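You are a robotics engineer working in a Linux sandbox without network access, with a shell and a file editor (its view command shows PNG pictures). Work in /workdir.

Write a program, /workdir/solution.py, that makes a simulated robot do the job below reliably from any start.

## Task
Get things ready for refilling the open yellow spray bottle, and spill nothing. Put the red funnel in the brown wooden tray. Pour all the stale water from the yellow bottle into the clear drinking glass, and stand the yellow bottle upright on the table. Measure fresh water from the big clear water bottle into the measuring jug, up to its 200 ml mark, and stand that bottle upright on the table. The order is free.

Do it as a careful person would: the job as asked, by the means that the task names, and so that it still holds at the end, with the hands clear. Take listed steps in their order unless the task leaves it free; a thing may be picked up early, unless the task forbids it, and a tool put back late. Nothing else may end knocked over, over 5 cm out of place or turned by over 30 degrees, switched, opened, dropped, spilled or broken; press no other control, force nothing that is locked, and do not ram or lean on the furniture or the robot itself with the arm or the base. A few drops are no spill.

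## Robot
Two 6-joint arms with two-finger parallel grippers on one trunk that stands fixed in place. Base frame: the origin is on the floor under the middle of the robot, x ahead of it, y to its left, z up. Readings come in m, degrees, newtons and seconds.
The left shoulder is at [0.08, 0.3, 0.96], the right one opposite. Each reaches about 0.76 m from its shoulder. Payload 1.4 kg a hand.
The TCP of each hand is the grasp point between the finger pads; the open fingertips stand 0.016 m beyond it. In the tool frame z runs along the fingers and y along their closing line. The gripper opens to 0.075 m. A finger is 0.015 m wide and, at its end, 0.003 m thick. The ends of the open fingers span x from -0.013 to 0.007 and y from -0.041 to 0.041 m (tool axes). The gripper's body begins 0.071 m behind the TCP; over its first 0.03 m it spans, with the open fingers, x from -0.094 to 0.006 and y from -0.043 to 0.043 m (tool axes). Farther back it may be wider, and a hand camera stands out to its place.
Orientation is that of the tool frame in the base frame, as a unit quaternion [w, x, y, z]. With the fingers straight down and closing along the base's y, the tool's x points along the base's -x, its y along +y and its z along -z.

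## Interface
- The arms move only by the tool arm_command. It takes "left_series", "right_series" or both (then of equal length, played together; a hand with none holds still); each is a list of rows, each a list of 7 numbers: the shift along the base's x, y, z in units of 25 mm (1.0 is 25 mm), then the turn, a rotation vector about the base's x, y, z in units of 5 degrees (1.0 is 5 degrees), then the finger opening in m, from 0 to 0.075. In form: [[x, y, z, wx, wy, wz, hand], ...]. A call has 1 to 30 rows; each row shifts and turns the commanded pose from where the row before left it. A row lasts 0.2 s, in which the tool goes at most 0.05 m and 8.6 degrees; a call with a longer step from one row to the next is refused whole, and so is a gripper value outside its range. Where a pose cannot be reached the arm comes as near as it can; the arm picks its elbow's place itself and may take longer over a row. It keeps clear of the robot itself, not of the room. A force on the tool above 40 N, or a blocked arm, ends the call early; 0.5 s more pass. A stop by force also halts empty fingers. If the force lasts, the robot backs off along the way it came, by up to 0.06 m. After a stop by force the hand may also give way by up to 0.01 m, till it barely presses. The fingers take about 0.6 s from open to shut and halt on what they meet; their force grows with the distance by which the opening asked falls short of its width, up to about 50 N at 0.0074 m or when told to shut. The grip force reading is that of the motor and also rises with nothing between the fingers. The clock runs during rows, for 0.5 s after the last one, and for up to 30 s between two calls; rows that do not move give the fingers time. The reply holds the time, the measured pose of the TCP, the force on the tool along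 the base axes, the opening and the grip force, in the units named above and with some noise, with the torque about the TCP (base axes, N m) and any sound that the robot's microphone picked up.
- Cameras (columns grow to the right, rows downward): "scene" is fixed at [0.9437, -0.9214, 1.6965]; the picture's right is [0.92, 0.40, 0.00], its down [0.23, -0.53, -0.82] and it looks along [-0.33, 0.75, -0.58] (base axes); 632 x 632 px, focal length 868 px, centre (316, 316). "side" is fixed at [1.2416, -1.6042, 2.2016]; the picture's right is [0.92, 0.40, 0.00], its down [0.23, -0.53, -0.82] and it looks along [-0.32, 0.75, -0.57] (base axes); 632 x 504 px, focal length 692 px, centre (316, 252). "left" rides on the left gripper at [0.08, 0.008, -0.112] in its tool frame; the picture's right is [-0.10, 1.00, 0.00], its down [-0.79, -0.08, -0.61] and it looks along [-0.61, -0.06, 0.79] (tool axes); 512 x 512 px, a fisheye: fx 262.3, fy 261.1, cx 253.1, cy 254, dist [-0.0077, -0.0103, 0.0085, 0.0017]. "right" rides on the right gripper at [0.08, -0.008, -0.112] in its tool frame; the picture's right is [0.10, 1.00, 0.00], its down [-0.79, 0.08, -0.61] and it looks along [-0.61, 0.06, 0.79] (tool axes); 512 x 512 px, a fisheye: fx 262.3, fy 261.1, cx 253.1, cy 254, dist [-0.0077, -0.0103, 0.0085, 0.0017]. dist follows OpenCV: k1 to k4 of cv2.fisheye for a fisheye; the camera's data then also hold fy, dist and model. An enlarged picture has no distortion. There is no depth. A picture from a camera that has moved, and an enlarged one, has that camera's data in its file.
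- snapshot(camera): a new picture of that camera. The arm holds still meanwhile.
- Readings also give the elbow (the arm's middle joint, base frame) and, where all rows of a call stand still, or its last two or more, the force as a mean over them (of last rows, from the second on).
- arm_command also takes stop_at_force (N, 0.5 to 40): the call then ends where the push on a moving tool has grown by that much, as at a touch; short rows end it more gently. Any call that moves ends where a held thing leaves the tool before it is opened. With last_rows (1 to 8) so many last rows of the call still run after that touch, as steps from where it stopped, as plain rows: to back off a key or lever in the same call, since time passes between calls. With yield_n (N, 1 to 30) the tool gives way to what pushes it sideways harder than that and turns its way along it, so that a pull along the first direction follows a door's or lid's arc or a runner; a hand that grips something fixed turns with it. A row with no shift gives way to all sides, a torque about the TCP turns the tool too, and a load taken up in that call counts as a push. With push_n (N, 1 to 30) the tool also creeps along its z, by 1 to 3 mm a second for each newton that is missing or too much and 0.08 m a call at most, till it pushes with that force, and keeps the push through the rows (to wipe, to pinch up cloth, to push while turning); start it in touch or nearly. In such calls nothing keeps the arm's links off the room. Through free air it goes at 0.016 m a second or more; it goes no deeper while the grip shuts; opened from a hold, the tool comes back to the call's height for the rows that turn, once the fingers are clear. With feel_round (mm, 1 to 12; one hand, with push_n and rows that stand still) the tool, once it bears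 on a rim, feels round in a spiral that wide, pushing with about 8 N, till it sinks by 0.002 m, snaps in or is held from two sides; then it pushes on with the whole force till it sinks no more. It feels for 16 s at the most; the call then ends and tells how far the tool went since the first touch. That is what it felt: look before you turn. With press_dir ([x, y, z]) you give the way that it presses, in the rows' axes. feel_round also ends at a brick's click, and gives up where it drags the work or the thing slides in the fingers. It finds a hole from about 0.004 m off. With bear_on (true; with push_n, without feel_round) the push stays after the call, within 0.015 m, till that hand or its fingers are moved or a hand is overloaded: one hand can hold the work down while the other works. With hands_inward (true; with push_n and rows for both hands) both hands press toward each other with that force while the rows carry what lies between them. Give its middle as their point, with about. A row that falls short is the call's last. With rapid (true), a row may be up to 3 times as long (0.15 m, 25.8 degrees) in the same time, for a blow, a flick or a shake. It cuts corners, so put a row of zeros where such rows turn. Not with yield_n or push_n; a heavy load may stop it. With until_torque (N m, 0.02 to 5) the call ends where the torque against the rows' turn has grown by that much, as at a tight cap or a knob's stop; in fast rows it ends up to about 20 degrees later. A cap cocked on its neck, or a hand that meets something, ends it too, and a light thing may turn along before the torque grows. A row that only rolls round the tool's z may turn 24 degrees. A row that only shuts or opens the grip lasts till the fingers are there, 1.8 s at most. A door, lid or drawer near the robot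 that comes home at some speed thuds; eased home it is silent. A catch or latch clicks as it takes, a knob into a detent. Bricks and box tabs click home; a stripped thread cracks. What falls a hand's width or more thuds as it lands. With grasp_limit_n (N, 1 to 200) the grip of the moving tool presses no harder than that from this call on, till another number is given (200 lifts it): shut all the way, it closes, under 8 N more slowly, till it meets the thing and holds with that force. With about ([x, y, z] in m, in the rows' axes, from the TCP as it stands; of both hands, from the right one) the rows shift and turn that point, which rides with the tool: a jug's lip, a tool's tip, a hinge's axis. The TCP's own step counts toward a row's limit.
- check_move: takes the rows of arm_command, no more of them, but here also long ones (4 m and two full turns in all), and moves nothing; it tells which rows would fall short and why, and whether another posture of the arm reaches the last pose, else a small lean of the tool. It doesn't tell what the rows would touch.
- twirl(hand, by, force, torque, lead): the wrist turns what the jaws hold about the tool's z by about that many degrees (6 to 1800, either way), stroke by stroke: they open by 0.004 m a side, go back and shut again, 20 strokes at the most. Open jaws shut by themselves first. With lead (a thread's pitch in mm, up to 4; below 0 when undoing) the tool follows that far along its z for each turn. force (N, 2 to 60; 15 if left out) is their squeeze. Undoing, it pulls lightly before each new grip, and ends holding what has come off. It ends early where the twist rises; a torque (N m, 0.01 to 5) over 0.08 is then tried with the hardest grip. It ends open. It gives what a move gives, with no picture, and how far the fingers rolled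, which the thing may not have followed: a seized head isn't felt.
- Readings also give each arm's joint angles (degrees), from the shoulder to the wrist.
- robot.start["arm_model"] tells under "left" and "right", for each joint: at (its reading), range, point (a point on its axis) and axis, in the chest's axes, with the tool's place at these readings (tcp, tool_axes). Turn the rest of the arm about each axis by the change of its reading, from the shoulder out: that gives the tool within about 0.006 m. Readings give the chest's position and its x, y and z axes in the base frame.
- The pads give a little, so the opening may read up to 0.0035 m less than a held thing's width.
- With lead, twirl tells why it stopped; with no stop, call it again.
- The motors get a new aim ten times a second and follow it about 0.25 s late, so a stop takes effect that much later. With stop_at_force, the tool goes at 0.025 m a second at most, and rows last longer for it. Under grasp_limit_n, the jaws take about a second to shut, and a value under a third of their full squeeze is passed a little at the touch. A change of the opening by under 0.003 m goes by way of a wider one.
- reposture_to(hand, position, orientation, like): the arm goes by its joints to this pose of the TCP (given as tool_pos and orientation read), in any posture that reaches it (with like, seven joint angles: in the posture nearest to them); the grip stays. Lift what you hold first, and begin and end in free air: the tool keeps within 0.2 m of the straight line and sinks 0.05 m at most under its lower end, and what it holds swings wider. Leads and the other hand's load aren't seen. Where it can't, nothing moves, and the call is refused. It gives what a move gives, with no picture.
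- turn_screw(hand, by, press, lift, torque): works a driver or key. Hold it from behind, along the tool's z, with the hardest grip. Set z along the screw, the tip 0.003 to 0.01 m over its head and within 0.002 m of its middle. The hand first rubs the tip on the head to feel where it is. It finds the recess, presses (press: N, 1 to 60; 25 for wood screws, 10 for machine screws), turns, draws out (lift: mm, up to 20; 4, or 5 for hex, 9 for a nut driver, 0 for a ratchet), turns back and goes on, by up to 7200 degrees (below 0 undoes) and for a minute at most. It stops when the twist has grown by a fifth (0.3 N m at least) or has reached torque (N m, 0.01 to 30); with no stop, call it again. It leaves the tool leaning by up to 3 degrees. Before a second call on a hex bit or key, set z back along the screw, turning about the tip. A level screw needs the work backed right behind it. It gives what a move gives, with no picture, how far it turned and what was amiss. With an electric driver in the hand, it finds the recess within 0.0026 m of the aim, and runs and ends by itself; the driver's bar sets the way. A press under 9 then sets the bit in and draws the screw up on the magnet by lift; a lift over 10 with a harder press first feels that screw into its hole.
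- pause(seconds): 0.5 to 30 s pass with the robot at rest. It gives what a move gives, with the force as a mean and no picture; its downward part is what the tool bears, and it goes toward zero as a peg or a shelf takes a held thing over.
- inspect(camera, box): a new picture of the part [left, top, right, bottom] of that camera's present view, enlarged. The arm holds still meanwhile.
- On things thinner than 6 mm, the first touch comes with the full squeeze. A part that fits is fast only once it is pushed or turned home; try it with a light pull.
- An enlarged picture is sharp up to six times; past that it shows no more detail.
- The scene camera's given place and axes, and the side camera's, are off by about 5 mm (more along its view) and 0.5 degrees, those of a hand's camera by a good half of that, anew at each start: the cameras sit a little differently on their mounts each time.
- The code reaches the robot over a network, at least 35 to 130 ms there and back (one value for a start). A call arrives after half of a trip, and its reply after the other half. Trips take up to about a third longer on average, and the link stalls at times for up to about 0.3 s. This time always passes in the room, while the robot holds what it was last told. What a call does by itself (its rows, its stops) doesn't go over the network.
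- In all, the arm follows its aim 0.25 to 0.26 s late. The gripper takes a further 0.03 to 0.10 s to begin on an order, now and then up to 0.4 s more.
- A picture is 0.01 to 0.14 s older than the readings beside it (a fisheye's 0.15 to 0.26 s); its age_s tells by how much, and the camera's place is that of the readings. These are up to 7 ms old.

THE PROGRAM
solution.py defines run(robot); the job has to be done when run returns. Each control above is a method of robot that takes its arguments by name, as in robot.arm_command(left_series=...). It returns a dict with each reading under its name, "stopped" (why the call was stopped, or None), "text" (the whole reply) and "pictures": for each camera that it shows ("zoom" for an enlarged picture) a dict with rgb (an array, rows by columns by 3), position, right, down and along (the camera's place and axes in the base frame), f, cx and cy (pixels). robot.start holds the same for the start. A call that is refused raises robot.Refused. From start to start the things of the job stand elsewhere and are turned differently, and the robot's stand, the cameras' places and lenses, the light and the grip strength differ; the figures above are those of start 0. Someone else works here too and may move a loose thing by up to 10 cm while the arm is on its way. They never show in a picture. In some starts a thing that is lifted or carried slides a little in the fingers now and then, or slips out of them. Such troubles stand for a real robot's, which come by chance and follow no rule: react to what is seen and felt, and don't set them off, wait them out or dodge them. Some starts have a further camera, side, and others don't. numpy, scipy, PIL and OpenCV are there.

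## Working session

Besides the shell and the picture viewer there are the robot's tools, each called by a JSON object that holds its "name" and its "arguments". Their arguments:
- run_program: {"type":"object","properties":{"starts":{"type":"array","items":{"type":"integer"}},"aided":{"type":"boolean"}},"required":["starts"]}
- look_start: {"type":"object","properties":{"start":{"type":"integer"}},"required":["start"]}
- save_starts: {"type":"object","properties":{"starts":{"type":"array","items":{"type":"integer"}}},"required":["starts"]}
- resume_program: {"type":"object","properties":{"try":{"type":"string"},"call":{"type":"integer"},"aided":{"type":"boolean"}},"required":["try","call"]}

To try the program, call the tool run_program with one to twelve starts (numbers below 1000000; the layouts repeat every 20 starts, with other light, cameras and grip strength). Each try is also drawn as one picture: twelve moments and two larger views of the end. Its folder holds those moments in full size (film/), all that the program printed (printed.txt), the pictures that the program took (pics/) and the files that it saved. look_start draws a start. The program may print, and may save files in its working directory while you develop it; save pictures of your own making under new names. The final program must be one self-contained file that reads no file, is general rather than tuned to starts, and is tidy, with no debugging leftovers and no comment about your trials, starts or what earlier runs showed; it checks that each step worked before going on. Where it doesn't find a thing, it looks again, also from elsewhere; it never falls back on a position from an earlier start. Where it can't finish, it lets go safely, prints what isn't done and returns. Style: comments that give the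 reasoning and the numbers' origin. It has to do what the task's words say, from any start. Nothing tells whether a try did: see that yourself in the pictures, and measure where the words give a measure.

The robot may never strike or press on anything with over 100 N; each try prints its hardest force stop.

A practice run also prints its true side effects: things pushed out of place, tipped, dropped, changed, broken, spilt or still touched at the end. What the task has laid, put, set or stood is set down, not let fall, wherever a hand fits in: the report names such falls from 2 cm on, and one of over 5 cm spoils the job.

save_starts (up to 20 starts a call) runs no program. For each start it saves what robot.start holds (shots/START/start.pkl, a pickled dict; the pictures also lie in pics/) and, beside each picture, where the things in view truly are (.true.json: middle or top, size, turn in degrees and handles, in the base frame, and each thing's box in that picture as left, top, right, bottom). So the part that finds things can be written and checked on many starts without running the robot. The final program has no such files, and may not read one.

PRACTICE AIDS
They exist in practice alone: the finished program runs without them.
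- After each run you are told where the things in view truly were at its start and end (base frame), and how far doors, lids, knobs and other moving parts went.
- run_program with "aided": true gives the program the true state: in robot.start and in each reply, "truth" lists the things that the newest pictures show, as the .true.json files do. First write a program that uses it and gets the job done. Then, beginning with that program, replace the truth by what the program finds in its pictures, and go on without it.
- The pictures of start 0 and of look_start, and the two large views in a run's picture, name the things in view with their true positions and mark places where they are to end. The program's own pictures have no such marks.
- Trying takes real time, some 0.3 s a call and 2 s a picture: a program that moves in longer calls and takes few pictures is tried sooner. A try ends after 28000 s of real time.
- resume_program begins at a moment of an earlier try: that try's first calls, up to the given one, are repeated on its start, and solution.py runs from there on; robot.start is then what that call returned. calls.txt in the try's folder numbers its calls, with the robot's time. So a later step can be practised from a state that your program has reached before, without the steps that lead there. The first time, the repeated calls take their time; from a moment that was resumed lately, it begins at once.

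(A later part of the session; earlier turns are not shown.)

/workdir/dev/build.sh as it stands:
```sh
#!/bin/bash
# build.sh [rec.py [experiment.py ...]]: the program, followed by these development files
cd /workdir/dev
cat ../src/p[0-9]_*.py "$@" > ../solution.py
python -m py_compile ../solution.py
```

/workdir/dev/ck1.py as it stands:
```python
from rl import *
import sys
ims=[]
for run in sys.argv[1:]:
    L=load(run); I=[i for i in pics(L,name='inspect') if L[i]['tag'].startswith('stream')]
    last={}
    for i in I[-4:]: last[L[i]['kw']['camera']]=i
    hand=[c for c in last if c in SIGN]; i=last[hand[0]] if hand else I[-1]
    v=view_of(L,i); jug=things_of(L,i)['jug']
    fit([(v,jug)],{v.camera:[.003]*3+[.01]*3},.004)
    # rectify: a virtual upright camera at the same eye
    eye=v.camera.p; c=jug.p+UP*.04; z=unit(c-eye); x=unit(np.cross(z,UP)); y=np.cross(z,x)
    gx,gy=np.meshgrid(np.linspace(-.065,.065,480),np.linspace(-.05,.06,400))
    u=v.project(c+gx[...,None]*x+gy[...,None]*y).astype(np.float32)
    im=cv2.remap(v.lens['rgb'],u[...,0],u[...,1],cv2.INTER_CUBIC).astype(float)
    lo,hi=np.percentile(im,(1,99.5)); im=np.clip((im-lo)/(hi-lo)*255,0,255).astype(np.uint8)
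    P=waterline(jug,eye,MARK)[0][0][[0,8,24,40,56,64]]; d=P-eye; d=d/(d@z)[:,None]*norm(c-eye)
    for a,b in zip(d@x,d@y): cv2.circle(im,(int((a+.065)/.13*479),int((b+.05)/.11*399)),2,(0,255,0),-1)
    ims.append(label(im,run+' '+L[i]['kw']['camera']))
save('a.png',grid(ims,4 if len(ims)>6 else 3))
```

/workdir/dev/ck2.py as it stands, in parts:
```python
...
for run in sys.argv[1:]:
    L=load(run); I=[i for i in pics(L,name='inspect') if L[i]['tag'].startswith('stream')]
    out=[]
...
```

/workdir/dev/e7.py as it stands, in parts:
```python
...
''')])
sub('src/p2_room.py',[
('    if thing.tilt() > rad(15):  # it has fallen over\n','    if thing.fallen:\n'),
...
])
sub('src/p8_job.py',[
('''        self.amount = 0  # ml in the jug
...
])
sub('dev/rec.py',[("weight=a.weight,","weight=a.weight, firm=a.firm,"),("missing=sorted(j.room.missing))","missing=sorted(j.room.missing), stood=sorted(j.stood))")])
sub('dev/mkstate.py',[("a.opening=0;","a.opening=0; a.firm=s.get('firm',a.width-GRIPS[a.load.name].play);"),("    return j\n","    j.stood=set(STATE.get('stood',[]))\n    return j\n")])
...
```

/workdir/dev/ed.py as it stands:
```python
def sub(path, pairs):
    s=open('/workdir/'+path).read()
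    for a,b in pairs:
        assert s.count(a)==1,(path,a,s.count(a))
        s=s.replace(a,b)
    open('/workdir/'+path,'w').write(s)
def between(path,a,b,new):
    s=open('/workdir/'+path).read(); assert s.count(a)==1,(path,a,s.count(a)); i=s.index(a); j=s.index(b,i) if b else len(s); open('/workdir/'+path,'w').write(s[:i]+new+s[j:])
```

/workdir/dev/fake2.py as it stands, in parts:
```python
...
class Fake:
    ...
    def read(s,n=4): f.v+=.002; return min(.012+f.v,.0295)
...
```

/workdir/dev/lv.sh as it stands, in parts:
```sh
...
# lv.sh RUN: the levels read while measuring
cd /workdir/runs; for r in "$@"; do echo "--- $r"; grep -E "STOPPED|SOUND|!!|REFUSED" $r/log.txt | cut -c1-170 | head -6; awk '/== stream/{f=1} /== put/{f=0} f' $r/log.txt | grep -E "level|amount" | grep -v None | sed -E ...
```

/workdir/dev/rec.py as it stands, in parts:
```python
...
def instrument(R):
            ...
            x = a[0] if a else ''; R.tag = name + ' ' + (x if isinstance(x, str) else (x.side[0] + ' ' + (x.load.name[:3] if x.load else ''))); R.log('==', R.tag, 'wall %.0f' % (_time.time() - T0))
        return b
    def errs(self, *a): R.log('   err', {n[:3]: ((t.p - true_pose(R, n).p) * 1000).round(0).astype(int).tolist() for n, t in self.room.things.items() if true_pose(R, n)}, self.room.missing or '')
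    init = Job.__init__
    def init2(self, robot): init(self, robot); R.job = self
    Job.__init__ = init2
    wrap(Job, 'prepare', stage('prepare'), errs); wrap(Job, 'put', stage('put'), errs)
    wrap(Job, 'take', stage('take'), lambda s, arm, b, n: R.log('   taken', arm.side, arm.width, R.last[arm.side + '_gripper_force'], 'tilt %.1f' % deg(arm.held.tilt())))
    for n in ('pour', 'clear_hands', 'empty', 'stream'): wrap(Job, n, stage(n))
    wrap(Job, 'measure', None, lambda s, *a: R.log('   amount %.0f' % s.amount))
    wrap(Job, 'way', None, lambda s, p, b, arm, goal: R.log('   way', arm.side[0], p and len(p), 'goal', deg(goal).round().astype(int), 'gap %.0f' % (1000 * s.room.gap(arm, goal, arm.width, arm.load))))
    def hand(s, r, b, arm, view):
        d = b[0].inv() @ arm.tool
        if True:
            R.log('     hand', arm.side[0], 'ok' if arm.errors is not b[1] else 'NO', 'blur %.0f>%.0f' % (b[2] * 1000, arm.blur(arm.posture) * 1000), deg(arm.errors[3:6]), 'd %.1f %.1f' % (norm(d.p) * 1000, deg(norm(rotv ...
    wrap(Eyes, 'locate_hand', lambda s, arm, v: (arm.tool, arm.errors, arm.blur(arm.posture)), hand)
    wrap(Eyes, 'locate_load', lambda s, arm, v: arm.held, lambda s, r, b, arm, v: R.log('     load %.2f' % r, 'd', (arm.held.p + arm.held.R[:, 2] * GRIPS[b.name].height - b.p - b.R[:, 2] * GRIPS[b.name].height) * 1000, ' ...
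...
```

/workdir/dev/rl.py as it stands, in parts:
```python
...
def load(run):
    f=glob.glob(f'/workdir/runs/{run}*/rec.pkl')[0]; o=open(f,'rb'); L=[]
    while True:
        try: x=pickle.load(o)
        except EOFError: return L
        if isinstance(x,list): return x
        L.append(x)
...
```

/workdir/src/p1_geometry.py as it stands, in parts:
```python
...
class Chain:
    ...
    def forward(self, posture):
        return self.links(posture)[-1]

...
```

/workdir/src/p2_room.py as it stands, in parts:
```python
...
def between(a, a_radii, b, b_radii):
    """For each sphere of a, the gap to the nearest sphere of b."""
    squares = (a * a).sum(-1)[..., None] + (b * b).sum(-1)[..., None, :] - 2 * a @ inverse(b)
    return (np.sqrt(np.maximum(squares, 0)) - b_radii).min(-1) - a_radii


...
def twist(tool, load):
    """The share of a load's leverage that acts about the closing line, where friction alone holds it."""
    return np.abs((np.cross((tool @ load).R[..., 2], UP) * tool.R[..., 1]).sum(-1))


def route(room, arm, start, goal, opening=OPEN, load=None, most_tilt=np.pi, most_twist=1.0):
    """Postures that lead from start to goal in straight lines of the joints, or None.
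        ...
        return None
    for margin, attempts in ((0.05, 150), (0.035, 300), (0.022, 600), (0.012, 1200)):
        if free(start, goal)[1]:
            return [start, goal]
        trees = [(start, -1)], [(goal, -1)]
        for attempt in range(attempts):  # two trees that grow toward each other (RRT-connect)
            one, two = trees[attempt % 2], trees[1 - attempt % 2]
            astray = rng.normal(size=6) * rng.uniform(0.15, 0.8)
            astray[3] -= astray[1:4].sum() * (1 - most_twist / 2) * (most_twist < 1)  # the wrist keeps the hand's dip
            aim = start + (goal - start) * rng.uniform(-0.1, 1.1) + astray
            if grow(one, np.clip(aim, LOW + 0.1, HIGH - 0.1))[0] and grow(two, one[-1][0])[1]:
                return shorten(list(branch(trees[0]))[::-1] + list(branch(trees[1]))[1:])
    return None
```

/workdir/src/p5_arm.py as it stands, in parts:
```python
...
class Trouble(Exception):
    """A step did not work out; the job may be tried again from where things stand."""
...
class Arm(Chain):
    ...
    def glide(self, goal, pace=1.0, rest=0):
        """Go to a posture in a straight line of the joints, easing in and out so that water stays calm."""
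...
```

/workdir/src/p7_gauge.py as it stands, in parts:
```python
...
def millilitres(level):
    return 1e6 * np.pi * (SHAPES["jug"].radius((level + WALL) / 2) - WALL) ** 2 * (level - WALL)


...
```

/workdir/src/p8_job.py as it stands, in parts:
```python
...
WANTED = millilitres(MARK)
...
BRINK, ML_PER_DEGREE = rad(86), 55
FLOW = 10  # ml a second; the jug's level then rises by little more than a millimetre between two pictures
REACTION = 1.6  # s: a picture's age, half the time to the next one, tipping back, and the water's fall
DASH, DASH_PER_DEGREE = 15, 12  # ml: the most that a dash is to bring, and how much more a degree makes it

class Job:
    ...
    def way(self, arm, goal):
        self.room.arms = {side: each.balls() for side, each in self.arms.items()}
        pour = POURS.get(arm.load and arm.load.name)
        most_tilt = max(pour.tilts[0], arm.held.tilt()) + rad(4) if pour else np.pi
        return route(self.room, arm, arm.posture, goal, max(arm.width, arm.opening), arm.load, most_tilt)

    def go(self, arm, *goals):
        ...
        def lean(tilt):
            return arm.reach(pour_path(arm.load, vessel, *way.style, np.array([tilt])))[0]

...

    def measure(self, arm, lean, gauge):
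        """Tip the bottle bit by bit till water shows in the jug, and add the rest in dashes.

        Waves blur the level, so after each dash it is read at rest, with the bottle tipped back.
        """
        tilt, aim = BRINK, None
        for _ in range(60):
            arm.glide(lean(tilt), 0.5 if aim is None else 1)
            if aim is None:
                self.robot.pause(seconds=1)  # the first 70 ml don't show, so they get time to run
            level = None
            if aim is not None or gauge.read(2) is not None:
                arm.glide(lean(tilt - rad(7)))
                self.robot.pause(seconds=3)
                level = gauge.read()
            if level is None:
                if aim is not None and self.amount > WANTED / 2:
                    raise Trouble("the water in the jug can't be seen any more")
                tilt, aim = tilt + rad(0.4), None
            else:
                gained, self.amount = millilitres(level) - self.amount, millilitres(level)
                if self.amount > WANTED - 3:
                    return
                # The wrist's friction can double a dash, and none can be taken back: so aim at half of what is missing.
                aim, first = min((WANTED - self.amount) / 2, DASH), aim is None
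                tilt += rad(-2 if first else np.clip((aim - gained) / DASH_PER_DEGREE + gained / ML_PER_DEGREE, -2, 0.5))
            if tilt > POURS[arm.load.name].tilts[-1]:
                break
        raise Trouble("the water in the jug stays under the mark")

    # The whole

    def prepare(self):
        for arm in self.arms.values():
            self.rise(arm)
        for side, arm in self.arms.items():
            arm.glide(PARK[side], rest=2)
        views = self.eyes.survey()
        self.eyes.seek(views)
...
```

```bash
cd /workdir/dev; cat > e8.py <<'EOF'
from ed import *
between('src/p8_job.py', "    def measure(self, arm, lean, gauge):", "    # The whole", '''    def measure(self, arm, lean, gauge):
        """Tip the bottle bit by bit till water shows in the jug, and top that up to the mark."""
        for tilt in np.arange(BRINK, POURS[arm.load.name].tilts[-1], rad(0.4)):
            arm.glide(lean(tilt), 0.5)
            self.robot.pause(seconds=1)  # the first 70 ml don't show, so they get time to run
            if gauge.read(2) is not None and self.top_up(arm, lean, gauge, tilt):
                return
        raise Trouble("no water is seen in the jug")

    def top_up(self, arm, lean, gauge, tilt):
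        """Add water in dashes up to the mark; returns False if there is still too little of it to be read.

        Waves blur the level, so it is read at rest, with the bottle tipped back.
        """
        for dashes in range(40):
            arm.glide(lean(tilt - rad(7)))
            self.robot.pause(seconds=3)
            level = gauge.read()
            if level is None:
                if self.amount > WANTED / 2:
                    raise Trouble("the water in the jug can't be seen any more")
                return False
            gained, self.amount = millilitres(level) - self.amount, millilitres(level)
            if self.amount > WANTED - 3:
                return True
            # The wrist's friction can double a dash, and none can be taken back: so aim at half of what is missing.
            aim = min((WANTED - self.amount) / 2, DASH)
            change = np.clip((aim - gained) / DASH_PER_DEGREE + gained / ML_PER_DEGREE, -2, 0.5) if dashes else -2
            tilt = min(tilt + rad(change), POURS[arm.load.name].tilts[-1])
            arm.glide(lean(tilt))
        raise Trouble("the water in the jug stays under the mark")

''')
sub('src/p8_job.py', [('''FLOW = 10  # ml a second; the jug's level then rises by little more than a millimetre between two pictures
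REACTION = 1.6  # s: a picture's age, half the time to the next one, tipping back, and the water's fall
''', ''),
('''        return route(self.room, arm, arm.posture, goal, max(arm.width, arm.opening), arm.load, most_tilt)
''', '''        task = self.room, arm, arm.posture, goal, max(arm.width, arm.opening), arm.load, most_tilt
        if arm.weight > HEAVY:  # from a twist of about 0.3 on, the big bottle swings between the pads
            most_twist = max(0.2, twist(arm.forward(np.array([arm.posture, goal])), arm.load).max() + 0.03)
            return route(*task, most_twist) or route(*task)
        return route(*task)
''')])
sub('src/p2_room.py', [('''            astray[3] -= astray[1:4].sum() * (1 - most_twist / 2) * (most_twist < 1)  # the wrist keeps the hand's dip
''', '''            if most_twist < 1:  # the wrist makes up for the other joints, so that the hand keeps its dip
                astray[3] -= 0.9 * astray[1:4].sum()
''')])
sub('dev/rec.py', [("'empty', 'stream')", "'empty', 'measure')")])
EOF
python e8.py; sed -i "s/startswith('stream')/startswith(('stream','measure'))/" ck1.py ck2.py; sed -i 's/== stream/== (stream|measure)/' lv.sh; cat tw1.py; export OMP_NUM_THREADS=1; ./build.sh; time python fake2.py 3; cd ../runs; python ../dev/tw1.py 023_start42 023_start45 2>&1 | tail; ls | tail -30
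```

```text
from rl import *
import sys
for run in sys.argv[1:]:
    L=load(run); T={}; F=0; W=[]
    for i in range(1,len(L)-1):
        st=L[i]['state']
        for h,a in st['arms'].items():
            if a['load'] and a['load'][0]=='big bottle' and L[i]['name'] in('reposture_to','arm_command'):
                ch,q=chain_of(L,i+1,h); tool=ch.forward(q); t=tool@Thing(*a['load'])
                c=.316*np.interp(t.tilt(),rad([55,90]),(.2,.42)); com=t.p+t.R[:,2]*c
                tq=np.cross(com-tool.p,-UP*a['weight'])@tool.R[:,1]; k=L[i]['tag'].split()[0]
                if abs(tq)>abs(T.get(k,(0,))[0]): T[k]=(tq,deg(t.tilt()))
                if k=='pour': F=L[i]['reply'][h+'_gripper_force']; W.append(L[i]['reply'][h+'_gripper_width']*1000); dip=deg(np.arctan2(-Thing(*a['load']).R[2,2],-Thing(*a['load']).R[0,2]))
    print(run[-2:],'F %.0f w %.1f-%.1f dip %.0f'%(F,max(W),min(W),dip),' '.join('%s %.2f@%.0f'%(k,*v) for k,v in T.items() if k!='take'))
Trouble: the water was not seen to come to rest in the glass.
Done: putting the funnel in the tray.
Done: emptying the yellow bottle into the glass and standing it up.
Done: measuring 200 ml into the jug and standing the big bottle up.
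The jug holds about 200 ml.
355.1999999999951 269
42 F 35 w 64.2-64.2 dip 8 pour 0.25@32 stream -0.05@57 put 0.11@25
Traceback (most recent call last):
  File "/workdir/runs/../dev/tw1.py", line 4, in <module>
    L=load(run); T={}; F=0; W=[]
  File "/workdir/dev/rl.py", line 3, in load
    f=glob.glob(f'/workdir/runs/{run}*/rec.pkl')[0]; o=open(f,'rb'); L=[]
      ~~~~~~~~~~~~~~~~~~~~~~~~~~~~~~~~~~~~~~~~~~^^^
IndexError: list index out of range
018_start39
019_start36
020_start36
021_start36
022_start36
023_start40
023_start41
023_start42
023_start43
023_start46
023_start48
023_start49
023_start53
024_start44
024_start45
024_start47
024_start50
024_start51
024_start52
024_start54
024_start55
024_start56
024_start57
024_start58
024_start59
025_start55
026_start55
027_start55
028_start55
029_start55
real	0m14.857s
user	0m13.612s
sys	0m0.594s
```

```bash
cd /workdir/dev; python - <<'EOF'
from ed import *
sub('src/p8_job.py', [("# from a twist of about 0.3 on, the big bottle swings between the pads", "# the pads' friction holds about 0.2 N m, which the big bottle asks at a twist of 0.35")])
EOF
./build.sh rec.py; cp -r ../src ../bak_src_1730; df -h /workdir | tail -1
```

```text
/dev/vda        252G   11G   71G  14% /
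```

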